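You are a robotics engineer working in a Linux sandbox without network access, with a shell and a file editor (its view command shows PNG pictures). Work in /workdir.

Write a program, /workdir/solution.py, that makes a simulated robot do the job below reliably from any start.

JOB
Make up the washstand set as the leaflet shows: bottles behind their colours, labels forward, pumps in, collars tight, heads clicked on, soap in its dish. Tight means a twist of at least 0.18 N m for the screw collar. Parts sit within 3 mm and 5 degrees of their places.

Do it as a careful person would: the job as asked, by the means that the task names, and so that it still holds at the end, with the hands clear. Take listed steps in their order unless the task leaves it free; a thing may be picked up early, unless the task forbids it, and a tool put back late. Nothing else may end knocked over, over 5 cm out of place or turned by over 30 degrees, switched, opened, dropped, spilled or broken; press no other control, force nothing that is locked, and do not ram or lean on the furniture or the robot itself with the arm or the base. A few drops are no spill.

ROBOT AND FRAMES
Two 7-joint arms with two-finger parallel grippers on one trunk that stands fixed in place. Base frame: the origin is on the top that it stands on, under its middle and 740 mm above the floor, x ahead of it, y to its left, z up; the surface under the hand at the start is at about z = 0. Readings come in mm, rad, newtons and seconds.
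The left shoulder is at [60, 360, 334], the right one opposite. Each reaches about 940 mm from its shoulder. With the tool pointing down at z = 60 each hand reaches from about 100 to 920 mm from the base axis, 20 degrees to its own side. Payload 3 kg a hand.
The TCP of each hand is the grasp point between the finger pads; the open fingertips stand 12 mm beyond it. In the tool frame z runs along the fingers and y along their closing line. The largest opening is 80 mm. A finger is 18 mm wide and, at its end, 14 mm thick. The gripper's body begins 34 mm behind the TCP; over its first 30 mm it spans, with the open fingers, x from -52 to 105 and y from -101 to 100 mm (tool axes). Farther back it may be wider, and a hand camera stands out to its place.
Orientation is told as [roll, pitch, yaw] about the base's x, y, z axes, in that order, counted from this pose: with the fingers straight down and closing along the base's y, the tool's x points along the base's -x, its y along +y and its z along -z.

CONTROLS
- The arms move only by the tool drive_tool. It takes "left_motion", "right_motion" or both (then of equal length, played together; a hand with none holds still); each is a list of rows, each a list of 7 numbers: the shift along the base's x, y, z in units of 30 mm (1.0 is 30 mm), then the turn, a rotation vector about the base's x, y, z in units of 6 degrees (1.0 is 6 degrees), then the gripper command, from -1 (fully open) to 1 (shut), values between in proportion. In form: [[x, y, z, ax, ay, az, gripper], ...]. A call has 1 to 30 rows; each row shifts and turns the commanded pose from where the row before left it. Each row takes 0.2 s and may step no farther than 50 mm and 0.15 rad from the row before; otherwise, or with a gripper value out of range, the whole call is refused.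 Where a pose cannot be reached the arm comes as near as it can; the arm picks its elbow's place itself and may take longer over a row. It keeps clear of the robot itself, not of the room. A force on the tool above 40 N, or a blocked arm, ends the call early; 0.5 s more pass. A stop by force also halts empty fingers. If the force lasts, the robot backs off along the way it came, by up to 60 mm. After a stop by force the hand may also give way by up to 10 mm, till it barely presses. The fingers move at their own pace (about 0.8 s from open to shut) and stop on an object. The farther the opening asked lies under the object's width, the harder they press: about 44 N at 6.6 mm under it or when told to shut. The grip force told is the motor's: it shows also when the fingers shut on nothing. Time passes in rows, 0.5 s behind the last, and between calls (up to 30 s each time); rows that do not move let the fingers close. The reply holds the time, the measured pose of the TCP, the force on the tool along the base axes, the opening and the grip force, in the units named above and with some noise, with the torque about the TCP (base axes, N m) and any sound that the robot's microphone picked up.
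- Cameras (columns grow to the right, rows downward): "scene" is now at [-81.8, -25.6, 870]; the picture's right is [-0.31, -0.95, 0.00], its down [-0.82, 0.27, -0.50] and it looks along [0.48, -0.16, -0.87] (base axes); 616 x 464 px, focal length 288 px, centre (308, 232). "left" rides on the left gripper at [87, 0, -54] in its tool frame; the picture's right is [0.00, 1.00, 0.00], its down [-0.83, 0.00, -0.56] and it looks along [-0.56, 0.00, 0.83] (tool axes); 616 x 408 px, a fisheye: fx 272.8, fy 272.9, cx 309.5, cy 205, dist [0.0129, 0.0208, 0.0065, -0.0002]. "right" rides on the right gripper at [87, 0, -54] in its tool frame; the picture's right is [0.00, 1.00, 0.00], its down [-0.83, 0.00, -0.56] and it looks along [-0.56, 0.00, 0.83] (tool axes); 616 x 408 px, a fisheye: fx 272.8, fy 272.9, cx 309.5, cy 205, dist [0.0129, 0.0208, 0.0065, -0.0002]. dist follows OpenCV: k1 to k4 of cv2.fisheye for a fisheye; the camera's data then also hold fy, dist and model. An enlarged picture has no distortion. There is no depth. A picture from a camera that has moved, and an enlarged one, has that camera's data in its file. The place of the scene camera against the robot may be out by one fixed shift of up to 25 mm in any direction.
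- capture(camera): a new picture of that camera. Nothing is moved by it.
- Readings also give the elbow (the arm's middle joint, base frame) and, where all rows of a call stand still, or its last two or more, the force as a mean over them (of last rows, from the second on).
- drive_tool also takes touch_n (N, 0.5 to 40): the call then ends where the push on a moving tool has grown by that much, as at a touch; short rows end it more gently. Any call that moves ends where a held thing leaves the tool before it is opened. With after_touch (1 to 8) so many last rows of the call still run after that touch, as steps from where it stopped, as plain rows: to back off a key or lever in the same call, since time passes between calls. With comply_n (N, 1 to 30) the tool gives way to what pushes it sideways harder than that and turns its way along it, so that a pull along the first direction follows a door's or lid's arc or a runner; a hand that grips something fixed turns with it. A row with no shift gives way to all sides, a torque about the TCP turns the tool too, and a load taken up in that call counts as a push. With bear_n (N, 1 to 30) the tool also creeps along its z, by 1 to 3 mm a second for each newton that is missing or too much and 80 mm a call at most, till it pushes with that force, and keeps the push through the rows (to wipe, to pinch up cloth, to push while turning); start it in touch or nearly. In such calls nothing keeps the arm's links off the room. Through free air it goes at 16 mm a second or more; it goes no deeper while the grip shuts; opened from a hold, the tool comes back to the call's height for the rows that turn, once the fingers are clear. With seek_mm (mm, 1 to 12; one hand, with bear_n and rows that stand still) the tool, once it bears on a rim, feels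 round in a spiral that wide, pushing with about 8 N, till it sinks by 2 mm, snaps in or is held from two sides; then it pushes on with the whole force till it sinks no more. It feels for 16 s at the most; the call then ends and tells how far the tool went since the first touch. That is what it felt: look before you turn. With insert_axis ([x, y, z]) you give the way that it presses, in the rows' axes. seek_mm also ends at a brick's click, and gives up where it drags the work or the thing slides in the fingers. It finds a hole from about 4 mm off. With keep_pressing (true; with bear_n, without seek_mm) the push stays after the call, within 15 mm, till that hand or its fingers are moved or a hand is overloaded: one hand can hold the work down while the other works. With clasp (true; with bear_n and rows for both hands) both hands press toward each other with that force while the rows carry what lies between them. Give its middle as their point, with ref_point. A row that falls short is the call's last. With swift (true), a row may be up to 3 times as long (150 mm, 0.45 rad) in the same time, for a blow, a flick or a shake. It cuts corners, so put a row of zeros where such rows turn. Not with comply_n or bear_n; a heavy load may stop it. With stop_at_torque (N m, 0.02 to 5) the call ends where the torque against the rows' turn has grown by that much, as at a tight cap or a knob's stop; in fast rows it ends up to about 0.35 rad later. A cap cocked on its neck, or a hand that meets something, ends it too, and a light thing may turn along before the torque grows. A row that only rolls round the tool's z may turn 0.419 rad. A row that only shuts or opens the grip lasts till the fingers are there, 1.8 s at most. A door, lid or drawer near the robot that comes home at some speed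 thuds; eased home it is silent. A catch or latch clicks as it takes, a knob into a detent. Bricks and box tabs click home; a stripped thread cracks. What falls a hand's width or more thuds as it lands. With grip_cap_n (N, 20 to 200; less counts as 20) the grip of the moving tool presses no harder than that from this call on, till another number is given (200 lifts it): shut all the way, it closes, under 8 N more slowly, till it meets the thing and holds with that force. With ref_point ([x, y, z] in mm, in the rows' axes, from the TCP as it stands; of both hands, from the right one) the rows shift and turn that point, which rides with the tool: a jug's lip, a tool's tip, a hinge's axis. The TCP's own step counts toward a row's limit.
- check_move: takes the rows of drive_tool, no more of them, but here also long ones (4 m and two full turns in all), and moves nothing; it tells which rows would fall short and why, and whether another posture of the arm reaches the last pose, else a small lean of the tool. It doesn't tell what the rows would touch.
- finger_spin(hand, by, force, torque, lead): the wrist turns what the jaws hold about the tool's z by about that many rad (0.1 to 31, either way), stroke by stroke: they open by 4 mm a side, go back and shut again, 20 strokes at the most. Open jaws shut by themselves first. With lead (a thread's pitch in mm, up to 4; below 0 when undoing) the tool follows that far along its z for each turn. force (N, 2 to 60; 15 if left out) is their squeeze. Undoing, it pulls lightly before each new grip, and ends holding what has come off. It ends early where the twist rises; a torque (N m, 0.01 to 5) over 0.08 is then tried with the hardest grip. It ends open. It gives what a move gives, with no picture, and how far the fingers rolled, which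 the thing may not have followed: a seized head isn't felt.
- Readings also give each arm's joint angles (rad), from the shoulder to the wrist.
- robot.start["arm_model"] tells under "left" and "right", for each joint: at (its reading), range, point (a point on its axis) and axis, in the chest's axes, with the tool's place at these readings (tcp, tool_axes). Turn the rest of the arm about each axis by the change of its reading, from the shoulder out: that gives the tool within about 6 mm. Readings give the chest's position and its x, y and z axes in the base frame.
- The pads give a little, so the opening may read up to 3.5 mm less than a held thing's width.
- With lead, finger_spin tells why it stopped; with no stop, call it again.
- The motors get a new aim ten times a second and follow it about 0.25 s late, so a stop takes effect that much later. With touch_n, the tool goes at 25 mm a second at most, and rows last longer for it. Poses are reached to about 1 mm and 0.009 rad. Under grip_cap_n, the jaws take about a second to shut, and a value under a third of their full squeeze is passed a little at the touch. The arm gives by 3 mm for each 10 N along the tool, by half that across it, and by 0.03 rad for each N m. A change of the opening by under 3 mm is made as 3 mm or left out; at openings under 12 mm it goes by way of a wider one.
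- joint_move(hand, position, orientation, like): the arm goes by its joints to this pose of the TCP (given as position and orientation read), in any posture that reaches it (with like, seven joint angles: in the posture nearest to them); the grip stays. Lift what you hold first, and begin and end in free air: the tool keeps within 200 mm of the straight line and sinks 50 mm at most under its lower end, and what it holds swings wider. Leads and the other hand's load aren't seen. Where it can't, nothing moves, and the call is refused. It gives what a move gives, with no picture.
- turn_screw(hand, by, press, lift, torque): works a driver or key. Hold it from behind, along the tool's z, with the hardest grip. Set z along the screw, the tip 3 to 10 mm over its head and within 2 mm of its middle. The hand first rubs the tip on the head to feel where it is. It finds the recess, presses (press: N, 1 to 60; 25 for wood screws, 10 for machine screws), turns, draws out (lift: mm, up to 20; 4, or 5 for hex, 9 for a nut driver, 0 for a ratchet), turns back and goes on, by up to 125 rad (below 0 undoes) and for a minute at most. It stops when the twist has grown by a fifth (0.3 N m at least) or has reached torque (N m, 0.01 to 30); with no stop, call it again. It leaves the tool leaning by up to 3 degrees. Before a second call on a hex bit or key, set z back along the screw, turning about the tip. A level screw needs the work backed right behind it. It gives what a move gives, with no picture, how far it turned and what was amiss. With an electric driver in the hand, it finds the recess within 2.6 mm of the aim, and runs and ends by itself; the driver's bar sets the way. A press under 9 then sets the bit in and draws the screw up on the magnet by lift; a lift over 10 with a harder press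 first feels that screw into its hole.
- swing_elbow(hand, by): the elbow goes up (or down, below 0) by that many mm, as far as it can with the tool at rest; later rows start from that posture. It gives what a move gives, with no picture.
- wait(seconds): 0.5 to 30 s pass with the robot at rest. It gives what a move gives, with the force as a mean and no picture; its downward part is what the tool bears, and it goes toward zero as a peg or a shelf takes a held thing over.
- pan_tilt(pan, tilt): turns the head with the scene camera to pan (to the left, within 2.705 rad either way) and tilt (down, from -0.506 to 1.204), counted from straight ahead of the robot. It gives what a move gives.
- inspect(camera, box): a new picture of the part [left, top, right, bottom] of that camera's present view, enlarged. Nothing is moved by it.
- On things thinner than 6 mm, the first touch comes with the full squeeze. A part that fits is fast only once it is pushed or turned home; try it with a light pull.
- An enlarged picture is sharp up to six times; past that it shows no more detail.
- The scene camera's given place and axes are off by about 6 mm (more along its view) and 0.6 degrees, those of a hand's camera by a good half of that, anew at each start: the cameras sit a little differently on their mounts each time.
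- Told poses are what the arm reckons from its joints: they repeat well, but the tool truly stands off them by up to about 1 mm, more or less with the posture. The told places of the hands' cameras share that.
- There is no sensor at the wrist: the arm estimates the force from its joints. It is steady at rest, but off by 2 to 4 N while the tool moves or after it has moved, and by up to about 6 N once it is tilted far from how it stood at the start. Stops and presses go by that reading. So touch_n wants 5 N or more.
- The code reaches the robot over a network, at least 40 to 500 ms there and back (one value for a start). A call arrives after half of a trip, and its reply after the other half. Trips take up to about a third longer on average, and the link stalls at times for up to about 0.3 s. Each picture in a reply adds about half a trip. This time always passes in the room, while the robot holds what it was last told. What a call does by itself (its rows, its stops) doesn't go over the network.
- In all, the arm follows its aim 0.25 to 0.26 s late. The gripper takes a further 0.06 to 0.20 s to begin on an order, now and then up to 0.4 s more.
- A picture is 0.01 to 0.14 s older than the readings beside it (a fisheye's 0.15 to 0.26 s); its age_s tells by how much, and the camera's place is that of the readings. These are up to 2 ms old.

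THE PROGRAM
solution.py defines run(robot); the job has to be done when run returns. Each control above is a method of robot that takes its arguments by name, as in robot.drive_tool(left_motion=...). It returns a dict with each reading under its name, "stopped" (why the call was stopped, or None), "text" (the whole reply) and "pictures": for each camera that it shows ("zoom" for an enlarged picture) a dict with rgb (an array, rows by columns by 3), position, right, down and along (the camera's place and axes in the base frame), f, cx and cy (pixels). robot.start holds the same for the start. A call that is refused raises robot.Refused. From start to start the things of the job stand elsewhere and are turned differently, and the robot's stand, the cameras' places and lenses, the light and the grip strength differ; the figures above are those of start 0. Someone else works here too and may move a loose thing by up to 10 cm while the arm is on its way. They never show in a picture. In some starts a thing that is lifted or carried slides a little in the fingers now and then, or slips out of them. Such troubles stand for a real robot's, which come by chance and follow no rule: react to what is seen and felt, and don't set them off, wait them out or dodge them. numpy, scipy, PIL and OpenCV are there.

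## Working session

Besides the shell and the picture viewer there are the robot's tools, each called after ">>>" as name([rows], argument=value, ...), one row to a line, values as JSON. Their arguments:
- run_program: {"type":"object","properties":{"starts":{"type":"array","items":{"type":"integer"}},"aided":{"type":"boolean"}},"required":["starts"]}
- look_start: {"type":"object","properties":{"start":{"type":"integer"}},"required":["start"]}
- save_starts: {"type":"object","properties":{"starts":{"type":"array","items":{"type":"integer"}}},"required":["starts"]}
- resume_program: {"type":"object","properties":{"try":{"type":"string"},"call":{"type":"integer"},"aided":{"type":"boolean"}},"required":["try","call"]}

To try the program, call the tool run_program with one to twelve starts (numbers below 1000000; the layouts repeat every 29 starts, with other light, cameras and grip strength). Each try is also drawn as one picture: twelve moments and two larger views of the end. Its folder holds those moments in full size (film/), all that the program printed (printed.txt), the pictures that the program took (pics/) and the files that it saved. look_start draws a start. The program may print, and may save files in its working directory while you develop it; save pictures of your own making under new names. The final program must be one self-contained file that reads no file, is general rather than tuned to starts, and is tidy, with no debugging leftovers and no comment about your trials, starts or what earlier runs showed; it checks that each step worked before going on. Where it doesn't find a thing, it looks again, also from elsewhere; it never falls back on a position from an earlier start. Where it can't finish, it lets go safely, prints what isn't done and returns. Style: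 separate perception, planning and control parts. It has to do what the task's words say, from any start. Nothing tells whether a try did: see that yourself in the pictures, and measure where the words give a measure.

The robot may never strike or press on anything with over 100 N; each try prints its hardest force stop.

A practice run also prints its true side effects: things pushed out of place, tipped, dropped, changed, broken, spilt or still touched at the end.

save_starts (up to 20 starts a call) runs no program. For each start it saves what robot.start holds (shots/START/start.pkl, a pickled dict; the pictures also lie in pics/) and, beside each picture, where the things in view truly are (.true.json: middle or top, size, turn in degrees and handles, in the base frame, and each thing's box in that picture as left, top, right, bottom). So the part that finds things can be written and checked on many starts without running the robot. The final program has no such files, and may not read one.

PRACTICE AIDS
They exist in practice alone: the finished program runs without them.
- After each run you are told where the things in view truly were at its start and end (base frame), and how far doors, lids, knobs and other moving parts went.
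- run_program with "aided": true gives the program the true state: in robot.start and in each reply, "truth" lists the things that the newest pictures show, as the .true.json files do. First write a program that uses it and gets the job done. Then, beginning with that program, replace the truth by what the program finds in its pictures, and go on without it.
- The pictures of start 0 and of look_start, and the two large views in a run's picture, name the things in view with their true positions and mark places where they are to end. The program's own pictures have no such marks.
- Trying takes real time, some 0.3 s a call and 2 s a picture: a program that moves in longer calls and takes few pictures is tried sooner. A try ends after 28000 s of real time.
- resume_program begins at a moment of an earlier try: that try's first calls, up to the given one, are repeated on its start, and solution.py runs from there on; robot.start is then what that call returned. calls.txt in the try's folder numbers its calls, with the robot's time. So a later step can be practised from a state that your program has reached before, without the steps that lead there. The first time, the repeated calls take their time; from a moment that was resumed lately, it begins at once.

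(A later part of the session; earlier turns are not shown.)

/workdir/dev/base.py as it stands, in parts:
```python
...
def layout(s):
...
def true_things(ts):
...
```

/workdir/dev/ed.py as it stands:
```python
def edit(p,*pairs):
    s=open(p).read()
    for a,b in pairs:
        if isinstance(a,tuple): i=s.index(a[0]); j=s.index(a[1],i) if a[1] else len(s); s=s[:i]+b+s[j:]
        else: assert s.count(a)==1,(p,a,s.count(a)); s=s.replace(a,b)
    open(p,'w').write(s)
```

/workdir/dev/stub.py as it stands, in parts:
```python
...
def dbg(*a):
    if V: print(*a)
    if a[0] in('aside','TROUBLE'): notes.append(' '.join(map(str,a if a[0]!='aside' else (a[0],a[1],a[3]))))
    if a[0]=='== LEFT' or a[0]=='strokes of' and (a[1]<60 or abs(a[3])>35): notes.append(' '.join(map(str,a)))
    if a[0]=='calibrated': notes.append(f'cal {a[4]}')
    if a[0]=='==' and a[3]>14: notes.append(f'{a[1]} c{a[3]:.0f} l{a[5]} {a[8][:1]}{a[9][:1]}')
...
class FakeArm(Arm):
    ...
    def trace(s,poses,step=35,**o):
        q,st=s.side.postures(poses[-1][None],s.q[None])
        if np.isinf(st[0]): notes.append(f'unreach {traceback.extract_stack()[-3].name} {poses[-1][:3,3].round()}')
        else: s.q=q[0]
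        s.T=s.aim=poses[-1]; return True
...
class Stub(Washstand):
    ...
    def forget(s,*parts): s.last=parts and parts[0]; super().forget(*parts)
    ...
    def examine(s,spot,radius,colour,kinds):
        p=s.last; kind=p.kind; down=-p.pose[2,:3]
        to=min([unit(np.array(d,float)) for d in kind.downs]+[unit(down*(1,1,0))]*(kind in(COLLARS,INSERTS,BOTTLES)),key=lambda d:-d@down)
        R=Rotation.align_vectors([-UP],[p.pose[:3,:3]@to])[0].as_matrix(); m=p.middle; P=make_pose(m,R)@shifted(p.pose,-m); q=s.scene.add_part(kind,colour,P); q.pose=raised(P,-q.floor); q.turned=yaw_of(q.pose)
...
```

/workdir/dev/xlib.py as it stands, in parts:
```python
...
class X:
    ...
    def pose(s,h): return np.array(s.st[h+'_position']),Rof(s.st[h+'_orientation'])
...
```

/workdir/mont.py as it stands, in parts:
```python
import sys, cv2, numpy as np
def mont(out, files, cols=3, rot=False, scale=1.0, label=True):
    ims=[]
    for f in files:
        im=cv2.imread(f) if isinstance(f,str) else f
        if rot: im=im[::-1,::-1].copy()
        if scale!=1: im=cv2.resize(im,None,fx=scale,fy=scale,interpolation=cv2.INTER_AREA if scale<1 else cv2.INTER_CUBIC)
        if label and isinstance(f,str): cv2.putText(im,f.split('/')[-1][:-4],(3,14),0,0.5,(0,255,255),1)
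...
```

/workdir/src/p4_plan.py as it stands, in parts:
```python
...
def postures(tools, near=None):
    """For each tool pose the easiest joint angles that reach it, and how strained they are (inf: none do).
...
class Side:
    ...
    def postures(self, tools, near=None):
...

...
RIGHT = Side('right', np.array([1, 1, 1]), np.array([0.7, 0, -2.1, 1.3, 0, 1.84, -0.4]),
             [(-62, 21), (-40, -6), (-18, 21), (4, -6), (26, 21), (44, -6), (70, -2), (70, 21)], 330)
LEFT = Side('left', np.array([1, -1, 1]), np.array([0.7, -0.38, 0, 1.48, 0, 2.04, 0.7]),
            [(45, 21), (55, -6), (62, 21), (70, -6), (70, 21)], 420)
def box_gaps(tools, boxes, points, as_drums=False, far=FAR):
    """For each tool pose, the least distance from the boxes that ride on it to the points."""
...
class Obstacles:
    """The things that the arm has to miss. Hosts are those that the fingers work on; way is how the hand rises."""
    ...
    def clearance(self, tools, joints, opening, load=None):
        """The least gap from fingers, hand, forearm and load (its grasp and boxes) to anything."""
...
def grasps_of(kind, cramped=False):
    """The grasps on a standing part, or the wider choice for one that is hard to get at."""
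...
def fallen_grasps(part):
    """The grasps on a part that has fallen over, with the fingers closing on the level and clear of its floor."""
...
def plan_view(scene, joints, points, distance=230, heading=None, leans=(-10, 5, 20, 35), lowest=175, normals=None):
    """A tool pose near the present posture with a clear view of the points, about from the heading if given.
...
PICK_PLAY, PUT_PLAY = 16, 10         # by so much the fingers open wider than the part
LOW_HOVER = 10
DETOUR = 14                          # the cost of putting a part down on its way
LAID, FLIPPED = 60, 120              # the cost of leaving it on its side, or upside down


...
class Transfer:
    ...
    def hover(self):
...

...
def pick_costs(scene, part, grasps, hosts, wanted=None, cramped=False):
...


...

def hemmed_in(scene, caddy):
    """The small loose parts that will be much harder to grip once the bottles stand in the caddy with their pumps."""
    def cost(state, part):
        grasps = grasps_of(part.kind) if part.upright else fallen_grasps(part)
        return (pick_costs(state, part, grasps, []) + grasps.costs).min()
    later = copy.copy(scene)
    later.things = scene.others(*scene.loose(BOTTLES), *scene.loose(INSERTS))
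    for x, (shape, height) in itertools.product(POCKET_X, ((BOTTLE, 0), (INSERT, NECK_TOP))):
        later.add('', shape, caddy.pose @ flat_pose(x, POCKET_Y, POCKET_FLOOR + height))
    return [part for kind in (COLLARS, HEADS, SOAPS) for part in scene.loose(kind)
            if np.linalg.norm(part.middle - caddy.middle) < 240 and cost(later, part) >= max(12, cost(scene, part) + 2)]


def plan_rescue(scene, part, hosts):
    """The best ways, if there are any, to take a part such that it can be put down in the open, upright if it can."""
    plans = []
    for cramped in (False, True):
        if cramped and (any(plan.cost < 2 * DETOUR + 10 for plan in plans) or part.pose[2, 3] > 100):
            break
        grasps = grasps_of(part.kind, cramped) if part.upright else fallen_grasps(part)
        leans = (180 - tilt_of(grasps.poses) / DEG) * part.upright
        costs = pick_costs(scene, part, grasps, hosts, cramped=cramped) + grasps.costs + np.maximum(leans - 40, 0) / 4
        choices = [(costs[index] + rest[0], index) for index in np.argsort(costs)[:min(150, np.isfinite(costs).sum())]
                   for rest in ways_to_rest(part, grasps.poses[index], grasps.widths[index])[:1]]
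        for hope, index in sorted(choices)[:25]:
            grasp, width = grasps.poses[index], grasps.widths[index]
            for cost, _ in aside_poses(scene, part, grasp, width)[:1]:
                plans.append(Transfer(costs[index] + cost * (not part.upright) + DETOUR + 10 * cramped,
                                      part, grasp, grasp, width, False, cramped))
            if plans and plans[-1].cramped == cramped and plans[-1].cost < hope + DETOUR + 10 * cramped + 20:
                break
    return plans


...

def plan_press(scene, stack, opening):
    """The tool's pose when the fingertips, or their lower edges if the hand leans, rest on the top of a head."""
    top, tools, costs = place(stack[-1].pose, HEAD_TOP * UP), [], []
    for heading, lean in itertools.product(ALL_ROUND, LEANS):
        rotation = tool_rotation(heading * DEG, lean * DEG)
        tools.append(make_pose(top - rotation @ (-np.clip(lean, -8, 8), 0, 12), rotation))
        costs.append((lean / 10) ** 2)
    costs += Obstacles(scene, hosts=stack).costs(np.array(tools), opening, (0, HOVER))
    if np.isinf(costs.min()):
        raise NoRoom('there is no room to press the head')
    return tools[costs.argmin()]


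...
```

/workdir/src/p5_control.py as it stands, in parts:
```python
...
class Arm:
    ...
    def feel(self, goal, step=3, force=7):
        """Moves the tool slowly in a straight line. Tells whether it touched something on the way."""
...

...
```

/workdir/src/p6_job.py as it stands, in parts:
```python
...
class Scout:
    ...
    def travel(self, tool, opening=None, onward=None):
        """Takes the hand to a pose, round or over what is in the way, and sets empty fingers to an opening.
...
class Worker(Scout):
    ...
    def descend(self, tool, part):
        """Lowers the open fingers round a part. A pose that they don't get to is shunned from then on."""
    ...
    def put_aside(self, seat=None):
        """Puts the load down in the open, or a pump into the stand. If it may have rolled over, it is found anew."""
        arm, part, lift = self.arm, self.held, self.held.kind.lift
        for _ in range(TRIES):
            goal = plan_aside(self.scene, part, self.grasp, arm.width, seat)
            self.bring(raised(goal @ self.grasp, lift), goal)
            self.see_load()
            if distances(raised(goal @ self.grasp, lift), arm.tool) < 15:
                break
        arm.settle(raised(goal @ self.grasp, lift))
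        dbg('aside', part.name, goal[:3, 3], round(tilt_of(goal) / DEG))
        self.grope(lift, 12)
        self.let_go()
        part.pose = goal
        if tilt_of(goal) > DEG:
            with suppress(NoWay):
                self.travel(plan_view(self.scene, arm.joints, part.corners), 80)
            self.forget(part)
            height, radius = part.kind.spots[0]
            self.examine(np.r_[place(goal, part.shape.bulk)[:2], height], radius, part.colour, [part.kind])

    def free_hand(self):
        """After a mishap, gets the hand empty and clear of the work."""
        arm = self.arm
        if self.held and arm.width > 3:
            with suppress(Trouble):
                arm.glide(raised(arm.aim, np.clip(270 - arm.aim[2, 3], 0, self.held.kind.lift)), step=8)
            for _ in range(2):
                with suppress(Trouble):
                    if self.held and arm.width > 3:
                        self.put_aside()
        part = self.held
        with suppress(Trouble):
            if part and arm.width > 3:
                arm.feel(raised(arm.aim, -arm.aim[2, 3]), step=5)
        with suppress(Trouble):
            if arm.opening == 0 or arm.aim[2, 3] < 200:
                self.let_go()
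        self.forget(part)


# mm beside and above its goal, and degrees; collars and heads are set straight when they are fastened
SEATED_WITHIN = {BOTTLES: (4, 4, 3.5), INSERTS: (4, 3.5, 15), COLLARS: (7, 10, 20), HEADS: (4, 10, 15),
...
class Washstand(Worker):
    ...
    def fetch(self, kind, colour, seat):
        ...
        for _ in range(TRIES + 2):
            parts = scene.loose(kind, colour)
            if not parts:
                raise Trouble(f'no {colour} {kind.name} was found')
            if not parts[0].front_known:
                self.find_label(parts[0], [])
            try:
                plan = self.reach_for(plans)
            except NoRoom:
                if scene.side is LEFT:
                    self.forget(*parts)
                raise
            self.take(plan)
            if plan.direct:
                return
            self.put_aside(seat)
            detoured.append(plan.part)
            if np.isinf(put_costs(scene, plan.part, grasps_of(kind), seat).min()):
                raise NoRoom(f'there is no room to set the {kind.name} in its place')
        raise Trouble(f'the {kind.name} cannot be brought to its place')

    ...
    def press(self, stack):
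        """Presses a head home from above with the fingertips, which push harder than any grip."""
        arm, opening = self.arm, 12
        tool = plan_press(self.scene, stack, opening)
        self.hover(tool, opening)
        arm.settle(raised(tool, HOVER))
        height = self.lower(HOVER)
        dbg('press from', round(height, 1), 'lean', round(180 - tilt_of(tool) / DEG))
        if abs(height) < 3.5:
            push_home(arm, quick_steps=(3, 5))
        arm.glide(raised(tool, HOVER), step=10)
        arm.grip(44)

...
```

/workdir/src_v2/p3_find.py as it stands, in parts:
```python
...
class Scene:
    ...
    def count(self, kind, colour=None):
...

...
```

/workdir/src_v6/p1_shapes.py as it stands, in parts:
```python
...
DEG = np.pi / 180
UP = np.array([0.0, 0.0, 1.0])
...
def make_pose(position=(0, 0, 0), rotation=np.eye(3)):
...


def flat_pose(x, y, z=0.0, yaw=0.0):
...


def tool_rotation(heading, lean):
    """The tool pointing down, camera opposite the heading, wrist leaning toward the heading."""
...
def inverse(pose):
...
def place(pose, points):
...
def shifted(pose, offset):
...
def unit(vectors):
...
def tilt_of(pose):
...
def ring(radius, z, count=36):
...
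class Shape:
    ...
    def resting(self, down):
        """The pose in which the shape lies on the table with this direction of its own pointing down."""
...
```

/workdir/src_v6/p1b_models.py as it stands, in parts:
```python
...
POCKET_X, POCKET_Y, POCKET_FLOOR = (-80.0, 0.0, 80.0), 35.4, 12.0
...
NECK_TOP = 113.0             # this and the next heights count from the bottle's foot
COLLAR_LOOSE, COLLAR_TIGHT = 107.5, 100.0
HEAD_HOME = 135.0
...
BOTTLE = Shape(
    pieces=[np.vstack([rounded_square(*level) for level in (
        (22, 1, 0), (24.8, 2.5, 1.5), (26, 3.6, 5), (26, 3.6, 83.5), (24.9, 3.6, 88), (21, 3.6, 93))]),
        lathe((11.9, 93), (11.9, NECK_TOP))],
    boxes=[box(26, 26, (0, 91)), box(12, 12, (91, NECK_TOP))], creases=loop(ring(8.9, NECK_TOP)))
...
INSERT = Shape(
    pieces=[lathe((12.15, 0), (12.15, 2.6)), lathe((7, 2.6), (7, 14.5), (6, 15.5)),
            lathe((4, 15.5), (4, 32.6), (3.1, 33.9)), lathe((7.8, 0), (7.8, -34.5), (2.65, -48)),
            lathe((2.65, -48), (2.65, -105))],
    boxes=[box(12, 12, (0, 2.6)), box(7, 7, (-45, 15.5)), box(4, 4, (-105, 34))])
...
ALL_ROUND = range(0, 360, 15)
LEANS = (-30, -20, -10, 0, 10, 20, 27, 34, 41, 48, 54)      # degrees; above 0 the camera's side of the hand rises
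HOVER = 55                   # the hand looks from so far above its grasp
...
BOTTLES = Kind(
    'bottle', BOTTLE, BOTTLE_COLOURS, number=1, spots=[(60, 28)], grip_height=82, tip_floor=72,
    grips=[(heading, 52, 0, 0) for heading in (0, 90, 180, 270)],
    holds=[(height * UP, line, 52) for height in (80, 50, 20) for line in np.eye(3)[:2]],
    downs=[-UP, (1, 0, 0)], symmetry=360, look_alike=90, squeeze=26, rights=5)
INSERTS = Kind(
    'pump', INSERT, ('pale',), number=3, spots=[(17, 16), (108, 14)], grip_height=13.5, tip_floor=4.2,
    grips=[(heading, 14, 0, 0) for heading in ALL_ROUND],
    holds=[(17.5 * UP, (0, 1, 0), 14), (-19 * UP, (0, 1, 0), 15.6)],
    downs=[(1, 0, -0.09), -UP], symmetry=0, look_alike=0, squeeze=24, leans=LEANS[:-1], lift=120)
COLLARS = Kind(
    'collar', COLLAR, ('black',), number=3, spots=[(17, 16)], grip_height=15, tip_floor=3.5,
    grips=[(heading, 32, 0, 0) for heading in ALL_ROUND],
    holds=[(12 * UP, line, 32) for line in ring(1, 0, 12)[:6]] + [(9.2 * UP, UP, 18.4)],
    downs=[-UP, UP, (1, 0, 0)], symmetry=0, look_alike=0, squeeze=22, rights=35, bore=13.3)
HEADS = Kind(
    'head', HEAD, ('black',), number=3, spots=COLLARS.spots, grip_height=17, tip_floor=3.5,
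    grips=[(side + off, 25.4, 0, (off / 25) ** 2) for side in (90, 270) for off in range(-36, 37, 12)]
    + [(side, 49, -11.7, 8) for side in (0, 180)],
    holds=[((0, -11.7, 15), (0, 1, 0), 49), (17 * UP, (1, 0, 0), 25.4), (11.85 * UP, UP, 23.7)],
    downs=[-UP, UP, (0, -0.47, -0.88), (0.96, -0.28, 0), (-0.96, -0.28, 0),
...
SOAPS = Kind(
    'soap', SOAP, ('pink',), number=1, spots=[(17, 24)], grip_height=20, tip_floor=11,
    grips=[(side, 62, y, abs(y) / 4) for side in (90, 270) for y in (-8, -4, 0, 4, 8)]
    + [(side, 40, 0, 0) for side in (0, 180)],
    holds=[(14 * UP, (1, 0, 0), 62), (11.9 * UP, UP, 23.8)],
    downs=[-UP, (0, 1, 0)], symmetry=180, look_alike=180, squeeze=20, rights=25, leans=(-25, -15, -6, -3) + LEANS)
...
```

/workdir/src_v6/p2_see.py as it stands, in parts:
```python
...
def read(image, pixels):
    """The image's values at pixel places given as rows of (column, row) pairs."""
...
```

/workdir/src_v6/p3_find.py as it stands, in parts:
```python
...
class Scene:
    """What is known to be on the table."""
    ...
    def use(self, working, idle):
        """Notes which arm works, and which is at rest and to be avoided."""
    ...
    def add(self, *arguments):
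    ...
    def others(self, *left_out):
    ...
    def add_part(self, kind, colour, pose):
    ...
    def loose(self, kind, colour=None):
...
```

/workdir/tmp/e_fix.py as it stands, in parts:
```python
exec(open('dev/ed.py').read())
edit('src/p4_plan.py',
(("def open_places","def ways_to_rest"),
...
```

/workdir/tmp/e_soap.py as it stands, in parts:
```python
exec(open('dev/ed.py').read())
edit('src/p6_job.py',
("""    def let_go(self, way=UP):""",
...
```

>>> run_program(starts=[182,175,188,193], aided=true)

```text
start 182: the program ran to its end; ended at 930 s after 567 calls; force stops 0; side effects: none; picture: runs/046_start182/film.png
truly, at the start (base frame, mm): cement caddy middle [399.0, -265.0, 18.0], turned 134.0 degrees; yellow pump bottle middle [165.0, 41.0, 57.0], turned -137.0 degrees; pump insert middle [642.0, -301.0, 89.0], turned -51.0 degrees; green pump bottle middle [189.0, -133.0, 57.0], turned 73.0 degrees; pump insert middle [680.0, -348.0, 89.0], turned -51.0 degrees; purple pump bottle middle [301.0, -38.0, 57.0], turned 81.0 degrees; pump insert middle [718.0, -394.0, 89.0], turned -51.0 degrees; pink soap cake middle [264.0, -430.0, 12.0], turned 133.0 degrees; screw collar middle [421.0, -468.0, 9.0], turned -28.0 degrees; pump head middle [556.0, -377.0, 20.0], turned 136.0 degrees; screw collar middle [475.0, -447.0, 9.0], turned -45.0 degrees; pump head middle [600.0, -420.0, 20.0], turned 136.0 degrees; screw collar middle [397.0, -523.0, 9.0], turned -52.0 degrees; pump head middle [560.0, -553.0, 12.0], turned -51.0 degrees; washstand set leaflet middle [519.0, 35.0, 133.0], turned -28.0 degrees; peg board middle [592.0, -428.0, 8.0], turned -44.0 degrees
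truly, at the end (base frame, mm): cement caddy middle [399.0, -265.0, 18.0], turned 134.0 degrees; yellow pump bottle middle [165.0, 41.0, 57.0], turned -137.0 degrees; pump insert middle [642.0, -301.0, 89.0], turned -51.0 degrees; green pump bottle middle [189.0, -133.0, 57.0], turned 73.0 degrees; pump insert middle [680.0, -348.0, 89.0], turned -51.0 degrees; purple pump bottle middle [61.0, 227.0, 26.0], turned 80.0 degrees; pump insert middle [718.0, -394.0, 89.0], turned -51.0 degrees; pink soap cake middle [264.0, -430.0, 12.0], turned 133.0 degrees; screw collar middle [421.0, -468.0, 9.0], turned -28.0 degrees; pump head middle [556.0, -377.0, 20.0], turned 136.0 degrees; screw collar middle [475.0, -447.0, 9.0], turned -45.0 degrees; pump head middle [600.0, -420.0, 20.0], turned 136.0 degrees; screw collar middle [397.0, -523.0, 9.0], turned -52.0 degrees; pump head middle [560.0, -553.0, 12.0], turned -51.0 degrees; washstand set leaflet middle [519.0, 35.0, 133.0], turned -28.0 degrees
Mishap: the purple bottle has left the fingers.
Mishap: no purple bottle was found.
Mishap: a part cannot be gripped where it is.
Mishap: no purple bottle was found.
Mishap: a part cannot be gripped where it is.
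Mishap: a part cannot be gripped where it is.
Mishap: no purple bottle was found.
Mishap: a part cannot be gripped where it is.
Mishap: a part cannot be gripped where it is.
Mishap: no purple bottle was found.
Mishap: a part cannot be gripped where it is.
Mishap: a part cannot be gripped where it is.
Mishap: no purple bottle was found.
Mishap: a part cannot be gripped where it is.
Mishap: a part cannot be gripped where it is.
Mishap: no purple bottle was found.
Not done: bottle (yellow), pump (yellow), collar (yellow), head (yellow), bottle (green), pump (green), collar (green), head (green), bottle (purple), pump (purple), collar (purple), head (purple), soap
calls 567 pictures 180 cpu 162

start 175: the program ran to its end; ended at 1611 s after 964 calls; force stops 0; side effects: none; picture: runs/046_start175/film.png
truly, at the start (base frame, mm): cement caddy middle [378.0, -187.0, 18.0], turned 27.0 degrees; yellow pump bottle middle [247.0, 101.0, 57.0], turned -62.0 degrees; pump insert middle [612.0, -267.0, 89.0], turned -35.0 degrees; green pump bottle middle [156.0, -37.0, 57.0], turned -53.0 degrees; pump insert middle [661.0, -301.0, 89.0], turned -35.0 degrees; purple pump bottle middle [189.0, -136.0, 57.0], turned -20.0 degrees; pump insert middle [710.0, -336.0, 89.0], turned -35.0 degrees; pink soap cake middle [320.0, 25.0, 12.0], turned 50.0 degrees; screw collar middle [313.0, -449.0, 9.0], turned -108.0 degrees; pump head middle [528.0, -325.0, 20.0], turned 131.0 degrees; screw collar middle [392.0, -540.0, 9.0], turned -61.0 degrees; pump head middle [569.0, -371.0, 20.0], turned 131.0 degrees; screw collar middle [539.0, -556.0, 9.0], turned -19.0 degrees; pump head middle [610.0, -418.0, 20.0], turned 131.0 degrees; washstand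 set leaflet middle [590.0, 36.0, 133.0], turned -41.0 degrees; peg board middle [560.0, -379.0, 8.0], turned -49.0 degrees
truly, at the end (base frame, mm): cement caddy middle [379.0, -187.0, 18.0], turned 27.0 degrees; yellow pump bottle middle [292.0, -191.0, 69.0], turned 27.0 degrees; pump insert middle [363.0, -156.0, 89.0], turned -31.0 degrees; green pump bottle middle [363.0, -157.0, 69.0], turned 27.0 degrees; pump insert middle [292.0, -191.0, 89.0], turned 37.0 degrees; purple pump bottle middle [434.0, -119.0, 69.0], turned 26.0 degrees; pump insert middle [433.0, -119.0, 89.0], turned 157.0 degrees; pink soap cake middle [400.0, -226.0, 24.0], turned -153.0 degrees; screw collar middle [434.0, -119.0, 121.0], turned -131.0 degrees; pump head middle [439.0, -130.0, 159.0], turned 27.0 degrees; screw collar middle [292.0, -191.0, 121.0], turned -177.0 degrees; pump head middle [297.0, -202.0, 159.0], turned 28.0 degrees; screw collar middle [363.0, -157.0, 121.0], turned 50.0 degrees; pump head middle [368.0, -167.0, 159.0], turned 28.0 degrees; washstand set leaflet middle [590.0, 36.0, 133.0], turned -41.0 degrees; peg board middle [560.0, -379.0, 8.0], turned -49.0 degrees
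Mishap: the pump has left the fingers.
Mishap: the pump is not where it was.
Mishap: the pump is not where it was.
Mishap: the pump is not where it was.
Mishap: the pump is not where it was.
Mishap: the head has left the fingers.
The washstand set is made up.
calls 964 pictures 198 cpu 114

start 188: the program ran to its end; ended at 1399 s after 837 calls; force stops 0; side effects: none; picture: runs/046_start188/film.png
truly, at the start (base frame, mm): cement caddy middle [375.0, -245.0, 18.0], turned -6.0 degrees; yellow pump bottle middle [183.0, 31.0, 57.0], turned -164.0 degrees; pump insert middle [601.0, -318.0, 89.0], turned -45.0 degrees; green pump bottle middle [123.0, -125.0, 57.0], turned -148.0 degrees; pump insert middle [644.0, -360.0, 89.0], turned -45.0 degrees; purple pump bottle middle [280.0, -67.0, 57.0], turned -67.0 degrees; pump insert middle [686.0, -403.0, 89.0], turned -45.0 degrees; pink soap cake middle [288.0, 103.0, 12.0], turned 84.0 degrees; screw collar middle [315.0, -450.0, 9.0], turned -63.0 degrees; pump head middle [534.0, -367.0, 20.0], turned 133.0 degrees; screw collar middle [480.0, -524.0, 9.0], turned -136.0 degrees; pump head middle [584.0, -418.0, 20.0], turned -177.0 degrees; screw collar middle [638.0, -555.0, 9.0], turned -39.0 degrees; pump head middle [619.0, -458.0, 20.0], turned 133.0 degrees; washstand set leaflet middle [613.0, -49.0, 133.0], turned -59.0 degrees; peg board middle [568.0, -420.0, 8.0], turned -47.0 degrees
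truly, at the end (base frame, mm): cement caddy middle [375.0, -245.0, 18.0], turned -6.0 degrees; yellow pump bottle middle [298.0, -202.0, 69.0], turned -6.0 degrees; pump insert middle [457.0, -218.0, 89.0], turned -47.0 degrees; green pump bottle middle [378.0, -211.0, 69.0], turned -4.0 degrees; pump insert middle [299.0, -202.0, 89.0], turned 27.0 degrees; purple pump bottle middle [457.0, -218.0, 69.0], turned -7.0 degrees; pump insert middle [378.0, -211.0, 89.0], turned 144.0 degrees; pink soap cake middle [370.0, -290.0, 24.0], turned -6.0 degrees; screw collar middle [457.0, -218.0, 121.0], turned -7.0 degrees; pump head middle [456.0, -230.0, 159.0], turned -5.0 degrees; screw collar middle [298.0, -202.0, 121.0], turned -79.0 degrees; pump head middle [377.0, -222.0, 159.0], turned -6.0 degrees; screw collar middle [378.0, -211.0, 121.0], turned 51.0 degrees; pump head middle [297.0, -213.0, 159.0], turned -8.0 degrees; pump stand middle [644.0, -360.0, 62.0], turned -45.0 degrees; peg board middle [575.0, -422.0, 8.0], turned -47.0 degrees
Mishap: the yellow bottle has left the fingers.
Mishap: the head has left the fingers.
Mishap: no black head was found.
The washstand set is made up.
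calls 837 pictures 150 cpu 102

start 193: the program ran to its end; ended at 828 s after 565 calls; force stops 0; side effects: none; picture: runs/046_start193/film.png
truly, at the start (base frame, mm): cement caddy middle [369.0, -185.0, 18.0], turned 21.0 degrees; yellow pump bottle middle [141.0, 66.0, 57.0], turned -61.0 degrees; pump insert middle [633.0, -286.0, 89.0], turned -60.0 degrees; green pump bottle middle [116.0, -73.0, 57.0], turned -42.0 degrees; pump insert middle [664.0, -338.0, 89.0], turned -60.0 degrees; purple pump bottle middle [229.0, -83.0, 57.0], turned -18.0 degrees; pump insert middle [694.0, -390.0, 89.0], turned -60.0 degrees; pink soap cake middle [254.0, 113.0, 12.0], turned -94.0 degrees; screw collar middle [449.0, -373.0, 9.0], turned -11.0 degrees; pump head middle [543.0, -386.0, 20.0], turned 134.0 degrees; screw collar middle [430.0, -533.0, 9.0], turned -82.0 degrees; pump head middle [564.0, -437.0, 20.0], turned -34.0 degrees; screw collar middle [489.0, -471.0, 9.0], turned -42.0 degrees; pump head middle [629.0, -475.0, 20.0], turned 134.0 degrees; washstand set leaflet middle [521.0, 74.0, 133.0], turned -47.0 degrees; peg board middle [578.0, -438.0, 8.0], turned -46.0 degrees
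truly, at the end (base frame, mm): cement caddy middle [369.0, -185.0, 18.0], turned 21.0 degrees; yellow pump bottle middle [186.0, 279.0, 26.0], turned -21.0 degrees; pump insert middle [633.0, -286.0, 89.0], turned -60.0 degrees; green pump bottle middle [116.0, -73.0, 57.0], turned -42.0 degrees; pump insert middle [664.0, -338.0, 89.0], turned -60.0 degrees; purple pump bottle middle [229.0, -83.0, 57.0], turned -18.0 degrees; pump insert middle [694.0, -390.0, 89.0], turned -60.0 degrees; pink soap cake middle [254.0, 113.0, 12.0], turned -94.0 degrees; screw collar middle [449.0, -373.0, 9.0], turned -11.0 degrees; pump head middle [543.0, -386.0, 20.0], turned 134.0 degrees; screw collar middle [430.0, -533.0, 9.0], turned -82.0 degrees; pump head middle [564.0, -437.0, 20.0], turned -34.0 degrees; screw collar middle [489.0, -471.0, 9.0], turned -42.0 degrees; pump head middle [629.0, -475.0, 20.0], turned 134.0 degrees
Mishap: the move was stopped: stopped in row 5 (right hand): the held thing left the tool; the commanded pose is now the measured one.
Mishap: the yellow bottle has left the fingers.
Mishap: a part cannot be gripped where it is.
Mishap: a part cannot be gripped where it is.
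Mishap: a part cannot be gripped where it is.
Mishap: a part cannot be gripped where it is.
Mishap: a part cannot be gripped where it is.
Mishap: a part cannot be gripped where it is.
Mishap: a part cannot be gripped where it is.
Mishap: a part cannot be gripped where it is.
Mishap: a part cannot be gripped where it is.
Mishap: a part cannot be gripped where it is.
Mishap: a part cannot be gripped where it is.
Mishap: a part cannot be gripped where it is.
Mishap: a part cannot be gripped where it is.
Mishap: a part cannot be gripped where it is.
Not done: bottle (yellow), pump (yellow), collar (yellow), head (yellow), bottle (green), pump (green), collar (green), head (green), bottle (purple), pump (purple), collar (purple), head (purple), soap
calls 565 pictures 189 cpu 96
```

```bash
cd /workdir && grep -h "spot purple\|== \|TROUBLE" runs/046_start182/dbg.txt | sed 's/  */ /g' | cut -c1-130 | head -14; grep -h "spot yellow\|== \|TROUBLE" runs/046_start193/dbg.txt | sed 's/  */ /g' | cut -c1-130 | head -12; cat > tmp/k5.py <<'E'
exec(open('dev/base.py').read())
def case(k,xy,yaw,side,col):
    sc=Scene(); sc.things+=[t for t in true_things(layout(k)) if not(t.kind is BOTTLES and t.colour==col)]
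    if side is LEFT: sc.use(LEFT,RIGHT)
    P=flat_pose(0,0,0,yaw*DEG)@BOTTLE.resting(np.array((1.,0,0))); P=shifted(P,np.r_[xy-place(P,BOTTLE.middle)[:2],0]); b=sc.add_part(BOTTLES,col,P)
    g=fallen_grasps(b); T=b.pose@g.poses; q,st=side.postures(T); ob=Obstacles(sc,hosts=[b]); ok=np.isfinite(st); gap=np.full(len(T),-99.); gap[ok]=ob.clearance(T[ok],q[ok],68)
    c=pick_costs(sc,b,g,[]); c2=pick_costs(sc,b,g,[],cramped=True)
    return f'{np.isfinite(c).sum()}/{np.isfinite(c2).sum()}/{gap.max():.0f}'
for k,xy,col in ((8,(61,227),'purple'),(19,(186,279),'yellow')):
    for side in (RIGHT,LEFT): print(k,side.name,[case(k,np.array(xy),y,side,col) for y in range(0,180,20)])
E
python3 tmp/k5.py
```

```text
[45] spot purple 0 [296. -44. 60.] bottle 0.85 0.95 1.0 0 |err [-0.3 0.1 -0.6] yaw -90.1 tilt 0.2/0
[62] == purple bottle cost 7.3 lean 10 t 88.9 
[80] TROUBLE the purple bottle has left the fingers
[104] spot purple 0 [116. 172. 60.] bottle 0.39 0.36 1.0 0 |err [ 26.8 -12.9 30.5] yaw -0.5 tilt 0.0/90
[108] spot purple 0 [ 344. -208. 60.] bottle 0.36 0.66 0.97 88 |err [ 293.1 -460.1 34.7] yaw 159.3 tilt 88.2/90
[108] TROUBLE no purple bottle was found
[134] spot purple 0 [ 96. 216. 60.] bottle 0.81 0.82 1.0 90 |err [-0.8 1. -0. ] yaw 0.6 tilt 90.0/90
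[134] == LEFT install
[158] TROUBLE a part cannot be gripped where it is
[184] spot purple 0 [116. 172. 60.] bottle 0.39 0.37 1.0 0 |err [ 26.6 -13. 30.5] yaw -0.6 tilt 0.0/90
[187] spot purple 0 [ 364. -208. 60.] bottle 0.19 0.39 0.77 0 |err [ 259.5 -435.4 45.7] yaw -48.4 tilt 0.0/90
[187] TROUBLE no purple bottle was found
[213] spot purple 0 [ 96. 216. 60.] bottle 0.81 0.82 1.0 90 |err [-0.5 1.6 -0. ] yaw -0.2 tilt 90.0/90
[213] == LEFT install
[33] spot yellow 0 [144. 68. 60.] bottle 1.0 1.0 1.0 0 |err [ 0.2 -0.4 -0.1] yaw 90.0 tilt 0.0/0
[66] == yellow bottle cost 8.3 lean 20 t 90.9 
[75] TROUBLE the move was stopped: stopped in row 5 (right hand): the held thing left the tool; the commanded pose is now the meas
[99] spot yellow 0 [144. 80. 60.] bottle 0.98 1.0 1.0 0 |err [ 1.2 0.8 -0.4] yaw 89.6 tilt 0.1/0
[104] == yellow bottle cost 8.6 lean 20 t 149.2 
[124] TROUBLE the yellow bottle has left the fingers
[153] spot yellow 0 [188. 228. 60.] bottle 0.84 0.85 1.0 89 |err [0.4 0.4 0.4] yaw 22.3 tilt 89.4/90
[153] == LEFT install
[177] TROUBLE a part cannot be gripped where it is
[202] spot yellow 0 [176. 244. 60.] bottle 0.92 0.9 1.0 90 |err [ 0.7 -0.1 0.5] yaw -10.9 tilt 90.2/90
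[202] == LEFT install
[206] TROUBLE a part cannot be gripped where it is
8 right ['0/0/-32', '0/0/-39', '0/0/-24', '0/0/-5', '0/0/-1', '0/0/-9', '0/0/0', '8/8/6', '0/0/-0']
8 left ['0/0/-32', '0/0/-34', '0/0/-16', '0/1/4', '0/2/9', '3/6/8', '4/7/11', '1/3/4', '0/0/-0']
19 right ['12/12/11', '6/6/9', '0/0/-8', '0/0/-22', '4/4/4', '22/22/11', '19/20/11', '17/17/11', '13/14/11']
19 left ['0/4/11', '0/1/6', '0/0/-5', '0/0/-24', '3/6/6', '9/18/11', '6/14/11', '7/13/11', '0/9/11']
```

```bash
cd /workdir && cat > tmp/e_nudge.py <<'E'
exec(open('dev/ed.py').read())
edit('src/p4_plan.py',
("""LOW_HOVER = 10
""","""LOW_HOVER = 10
TIPS_APART = 12                      # the opening with which the fingertips press and push
NUDGE = 65                           # so far a part is pushed
"""),
(("def hemmed_in(","def plan_rescue"),
'''def grip_cost(scene, part):
    """The cost of the easiest grasp on a part where it is."""
    grasps = grasps_of(part.kind) if part.upright else fallen_grasps(part)
    return (pick_costs(scene, part, grasps, []) + grasps.costs).min()


def hemmed_in(scene, caddy):
    """The small loose parts that will be much harder to grip once the bottles stand in the caddy with their pumps."""
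    later = copy.copy(scene)
    later.things = scene.others(*scene.loose(BOTTLES), *scene.loose(INSERTS))
    for x, (shape, height) in itertools.product(POCKET_X, ((BOTTLE, 0), (INSERT, NECK_TOP))):
        later.add('', shape, caddy.pose @ flat_pose(x, POCKET_Y, POCKET_FLOOR + height))
    return [part for kind in (COLLARS, HEADS, SOAPS) for part in scene.loose(kind)
            if np.linalg.norm(part.middle - caddy.middle) < 240
            and grip_cost(later, part) >= max(12, grip_cost(scene, part) + 2)]


def plan_nudges(scene, part):
    """(cost, the tool's first pose, its shift, the part's pose after it) for pushes of a part into the open."""
    later, moved = copy.copy(scene), copy.copy(part)
    later.things = scene.others(part) + [moved]
    around, middle = Obstacles(scene, part).all, place(part.pose, part.shape.bulk)
    skin = place(part.pose, part.shape.skin) - middle
    rotations = np.array([tool_rotation(heading * DEG, lean * DEG) for heading in ALL_ROUND for lean in LEANS[:9:2]])
    plans = []
    for way in ring(1, 0, 16):
        poses = np.array([shifted(part.pose, share * NUDGE * way) for share in np.linspace(0, 1, 4)])
        gaps = box_gaps(poses, part.shape.boxes, around)
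        strays = [np.linalg.norm(scene.bare - pose[:2, 3], axis=1).min() for pose in poses]
        if gaps.min() < min(gaps[0] - 1, 3) or strays[-1] > max(strays[0], 60):
            continue
        moved.pose = poses[-1]
        back = (skin[abs(skin @ np.cross(UP, way)) < 22] @ way).min() - 26
        starts = make_pose(np.r_[(middle + back * way)[:2], np.clip(middle[2], 16, 26)], rotations)
        costs = Obstacles(scene).costs(starts, TIPS_APART, (0, HOVER))
        for share, rises in ((0.5, (0,)), (1, (0, HOVER))):
            live = np.isfinite(costs)
            costs[live] += Obstacles(later, hosts=[moved]).costs(shifted(starts[live], share * (NUDGE + 10) * way),
                                                                 TIPS_APART, rises)
        if np.isfinite(costs.min()):
            cost = costs.min() + min(grip_cost(later, moved), 60) - gaps[-1] / 4
            plans.append((cost, starts[costs.argmin()], (NUDGE + 10) * way, moved.pose))
    return plans


'''))
edit('src/p6_job.py',
(("""        if tilt_of(goal) > DEG:
""","    def free_hand"),
'''        if tilt_of(goal) > DEG:
            self.find_anew(part)

    def find_anew(self, part):
        """Goes up clear of a part that may have rolled or turned, and looks for it there."""
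        with suppress(NoWay):
            self.travel(plan_view(self.scene, self.arm.joints, part.corners), 80)
        self.forget(part)
        height, radius = part.kind.spots[0]
        self.examine(np.r_[place(part.pose, part.shape.bulk)[:2], height], radius, part.colour, [part.kind])

    def nudge(self, parts):
        """Pushes one of the parts that lie on the table toward the open. Tells whether there was room for that."""
        arm = self.arm
        plans = [(*plan, part) for part in parts if part.floor < 5 for plan in plan_nudges(self.scene, part)]
        for _, start, shift, pose, part in sorted(plans, key=lambda plan: plan[0])[:2]:
            dbg('== NUDGE', part.name, part.middle, shift, round(180 - tilt_of(start) / DEG))
            with suppress(NoWay):
                self.hover(start, TIPS_APART)
                self.descend(start, part)
                arm.feel(shifted(start, shift), step=5, force=10)
                arm.trace([shifted(arm.aim, -shift / 10), shifted(arm.aim, HOVER * UP - shift / 10)], step=10)
                part.pose = pose
                self.find_anew(part)
                return True
        return False

'''),
("""            except NoRoom:
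                if scene.side is LEFT:
""","""            except NoRoom:
                if self.nudge(parts):
                    continue
                if scene.side is LEFT:
"""),
("""        arm, opening = self.arm, 12
        tool = plan_press(self.scene, stack, opening)
        self.hover(tool, opening)
""","""        arm, tool = self.arm, plan_press(self.scene, stack)
        self.hover(tool, TIPS_APART)
"""))
edit('src/p4_plan.py',("def plan_press(scene, stack, opening):","def plan_press(scene, stack):"),
("costs(np.array(tools), opening, (0, HOVER))","costs(np.array(tools), TIPS_APART, (0, HOVER))"))
E
python3 tmp/e_nudge.py; sed -n '/^def shifted/,/^def spun/p; /^def make_pose/,/^def /p; /^def ring/,/^def /p' src/p1_shapes.py | grep -v '^$' | head -40; grep -n "bulk" src/p1_shapes.py src/p1b_models.py; cat > tmp/k6.py <<'E'
"""parts dropped at random near obstacles: can they be gripped, or nudged?"""
import sys
exec(open('dev/stub.py').read().split("MISHAPS=4")[0])
rng=np.random.default_rng(int(sys.argv[1])); res=[]
t00=time.time()
while time.time()-t00<float(sys.argv[2]):
    k=int(rng.integers(29)); w=Stub(k); sc=w.scene; kind=(BOTTLES,INSERTS,COLLARS,HEADS,SOAPS)[rng.integers(5)]
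    level={BOTTLES:0,INSERTS:1,COLLARS:2,HEADS:3,SOAPS:4}[kind]
    for kd,h in ((BOTTLES,0),(INSERTS,NECK_TOP),(COLLARS,COLLAR_TIGHT),(HEADS,HEAD_HOME))[:level]:
        for p,x in zip(sc.loose(kd),POCKET_X): p.pose=w.caddy.pose@flat_pose(x,POCKET_Y,POCKET_FLOOR+h); p.seated=True
    part=sc.loose(kind)[0]; pts=Obstacles(sc,part).all; home=part.middle[:2]
    for _ in range(200):
        down=np.array(kind.downs[0 if kind is INSERTS else rng.integers(len(kind.downs))],float)
        spot=home+(w.caddy.middle[:2]-home)*rng.uniform(0,1)+rng.normal(0,80,2)
        P=flat_pose(0,0,0,rng.uniform(0,6.28))@kind.shape.resting(unit(down)); part.pose=shifted(P,np.r_[spot-place(P,kind.shape.middle)[:2],0])
        inside=any(((l>b[0]-5)&(l<b[1]+5)).all() for t in sc.others(part) for l in [place(inverse(t.pose),part.middle)] for b in t.shape.boxes)
        if not inside and box_gaps(part.pose[None],part.shape.boxes,pts)[0]>1 and place(inverse(next(t for t in sc.things if t.name=='leaflet').pose),part.middle)[1]<-60: break
    out='grip'; t0=time.time()
    for n in range(3):
        if plan_rescue(sc,part,[]): break
        pl=plan_nudges(sc,part)
        if not pl:
            sc.use(LEFT,RIGHT); out+=' LEFTgrip' if plan_rescue(sc,part,[]) else ' LEFTnudge' if plan_nudges(sc,part) else ' STUCK'; break
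        part.pose=min(pl,key=lambda p:p[0])[3]; out+=' nudge'
    res.append(out)
    if out!='grip': print(k,kind.name,part.middle.round(),round(tilt_of(part.pose)/DEG),out,f'{time.time()-t0:.0f}s',flush=True)
print(len(res),res.count('grip'))
E
export OMP_NUM_THREADS=1 OPENBLAS_NUM_THREADS=1; (python3 tmp/k6.py 1 200 & python3 tmp/k6.py 2 200; wait) 2>&1 | tail -40
```

```text
def make_pose(position=(0, 0, 0), rotation=np.eye(3)):
    position, rotation = np.asarray(position, float), np.asarray(rotation, float)
    pose = np.zeros(np.broadcast_shapes(position.shape[:-1], rotation.shape[:-2]) + (4, 4))
    pose[..., :3, :3], pose[..., :3, 3], pose[..., 3, 3] = rotation, position, 1
    return pose
def flat_pose(x, y, z=0.0, yaw=0.0):
def shifted(pose, offset):
    return make_pose(offset) @ pose
def raised(pose, height):
    return shifted(pose, height * UP)
def spun(pose, centre, angle):
def ring(radius, z, count=36):
    angles = np.linspace(0, 2 * np.pi, count, endpoint=False)
    return np.stack([radius * np.cos(angles), radius * np.sin(angles), np.full(count, z)], 1)
def lathe(*profile):
src/p1_shapes.py:189:        self.bulk = max(self.boxes, key=lambda extent: np.prod(extent[1] - extent[0])).mean(0)
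10 head [ 535. -217.   10.] 28 grip nudge STUCK 8s
9 pump [ 537. -212.    9.] 85 grip STUCK 2s
7 pump [ 485. -284.    9.] 85 grip STUCK 1s
8 soap [ 357. -367.   20.] 90 grip STUCK 9s
12 head [ 207. -335.   12.] 0 grip STUCK 11s
13 pump [ 333. -482.    9.] 85 grip STUCK 1s
1 soap [ 604. -163.   20.] 90 grip STUCK 3s
2 soap [ 166. -328.   12.] 0 grip STUCK 7s
2 pump [ 634. -240.    9.] 85 grip nudge nudge 6s
26 head [ 158. -322.   12.] 0 grip STUCK 13s
20 pump [ 737. -456.    9.] 85 grip nudge 5s
13 pump [ 212. -336.    9.] 85 grip nudge STUCK 4s
25 pump [ 439. -342.    9.] 85 grip STUCK 4s
8 bottle [250.  33.  26.] 90 grip STUCK 3s
26 bottle [241. -30.  26.] 90 grip nudge 4s
27 pump [ 436. -270.    9.] 85 grip STUCK 3s
2 head [ 575. -376.    8.] 68 grip STUCK 3s
11 soap [ 167. -314.   12.] 0 grip LEFTgrip 5s
19 head [ 643. -419.    9.] 90 grip STUCK 1s
11 pump [ 448. -350.    9.] 85 grip nudge 11s
15 head [ 282. -369.    8.] 68 grip STUCK 8s
26 pump [ 144. -296.    9.] 85 grip STUCK 2s
26 collar [ 221. -410.   16.] 90 grip STUCK 5s
22 soap [ 159. -345.   20.] 90 grip STUCK 3s
27 collar [ 164. -428.   16.] 90 grip STUCK 3s
12 pump [ 421. -351.    9.] 85 grip nudge 4s
4 pump [ 507. -345.    9.] 85 grip nudge 5s
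18 pump [ 688. -167.    9.] 85 grip STUCK 3s
8 head [ 591. -355.    9.] 90 grip STUCK 1s
27 soap [ 170. -354.   20.] 90 grip STUCK 2s
5 pump [ 747. -314.    9.] 85 grip STUCK 3s
27 pump [ 292. -421.    9.] 85 grip nudge STUCK 4s
6 pump [ 378. -214.    9.] 85 grip STUCK 3s
22 head [ 640. -219.   12.] 180 grip STUCK 3s
3 collar [ 331. -273.   16.] 90 grip STUCK 9s
18 pump [ 560. -245.    9.] 85 grip STUCK 3s
18 head [ 303. -414.    8.] 68 grip nudge 6s
118 94
13 collar [ 252. -330.    9.] 0 grip STUCK 58s
87 67
```

```bash
cd /workdir && ls src dev tmp | head -120 && wc -l src/*.py && grep -n "nudge\|NUDGE\|TIPS_APART\|grip_cost" src/*.py
```

```text
dev:
ba.py
ba2.py
base.py
build.py
colstat.py
draw.py
e0.npy
ed.py
ends.py
g.sh
kin0.py
lint.py
look_hand.py
m_bottle.py
m_mast.py
m_rest.py
measure.py
ml.py
par.sh
probe.py
rec.py
scan.py
show.py
stub.py
sum.py
t_cal.py
t_find.py
t_fit.py
t_held.py
t_id.py
t_label.py
t_lay.py
t_maps.py
t_pink.py
t_plan.py
t_route.py
t_soap.py
truth.py
x2.py
x3.py
x4.py
x5.py
x6.py
xlib.py
y1.py
z1.py
z10.py
z2.py
z3.py
z4.py
z5.py
z6.py
z7.py
z8.py
z9.py

src:
p1_shapes.py
p1b_models.py
p2_see.py
p3_find.py
p4_plan.py
p5_control.py
p6_job.py

tmp:
1_149.png
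1_168.png
2_146.png
2_164.png
3_150.png
3_169.png
4_132.png
4_150.png
a.png
a1.py
a2.py
a3.py
a4.py
a5.py
a6.py
a7.py
b.png
b1.py
b2.py
b3.py
c.png
c1.py
c2.py
c3.py
c4.py
c5.py
d.png
d13.py
desc.pkl
e.png
e1.py
e2.py
e3.py
e4.py
e40.py
e41.py
e42.py
e5.py
e6.py
e7.py
e8.py
e_bare.py
e_fix.py
e_nudge.py
e_soap.py
e_trail.py
f1.py
f2.py
f3.py
f4.py
f5.py
fail24.pkl
fail3.pkl
   197 src/p1_shapes.py
   168 src/p1b_models.py
   287 src/p2_see.py
   328 src/p3_find.py
   706 src/p4_plan.py
   233 src/p5_control.py
   852 src/p6_job.py
  2771 total
src/p4_plan.py:456:TIPS_APART = 12                      # the opening with which the fingertips press and push
src/p4_plan.py:457:NUDGE = 65                           # so far a part is pushed
src/p4_plan.py:585:def grip_cost(scene, part):
src/p4_plan.py:599:            and grip_cost(later, part) >= max(12, grip_cost(scene, part) + 2)]
src/p4_plan.py:602:def plan_nudges(scene, part):
src/p4_plan.py:611:        poses = np.array([shifted(part.pose, share * NUDGE * way) for share in np.linspace(0, 1, 4)])
src/p4_plan.py:619:        costs = Obstacles(scene).costs(starts, TIPS_APART, (0, HOVER))
src/p4_plan.py:622:            costs[live] += Obstacles(later, hosts=[moved]).costs(shifted(starts[live], share * (NUDGE + 10) * way),
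src/p4_plan.py:623:                                                                 TIPS_APART, rises)
src/p4_plan.py:625:            cost = costs.min() + min(grip_cost(later, moved), 60) - gaps[-1] / 4
src/p4_plan.py:626:            plans.append((cost, starts[costs.argmin()], (NUDGE + 10) * way, moved.pose))
src/p4_plan.py:694:    costs += Obstacles(scene, hosts=stack).costs(np.array(tools), TIPS_APART, (0, HOVER))
src/p6_job.py:457:    def nudge(self, parts):
src/p6_job.py:460:        plans = [(*plan, part) for part in parts if part.floor < 5 for plan in plan_nudges(self.scene, part)]
src/p6_job.py:462:            dbg('== NUDGE', part.name, part.middle, shift, round(180 - tilt_of(start) / DEG))
src/p6_job.py:464:                self.hover(start, TIPS_APART)
src/p6_job.py:544:                if self.nudge(parts):
src/p6_job.py:725:        self.hover(tool, TIPS_APART)
```

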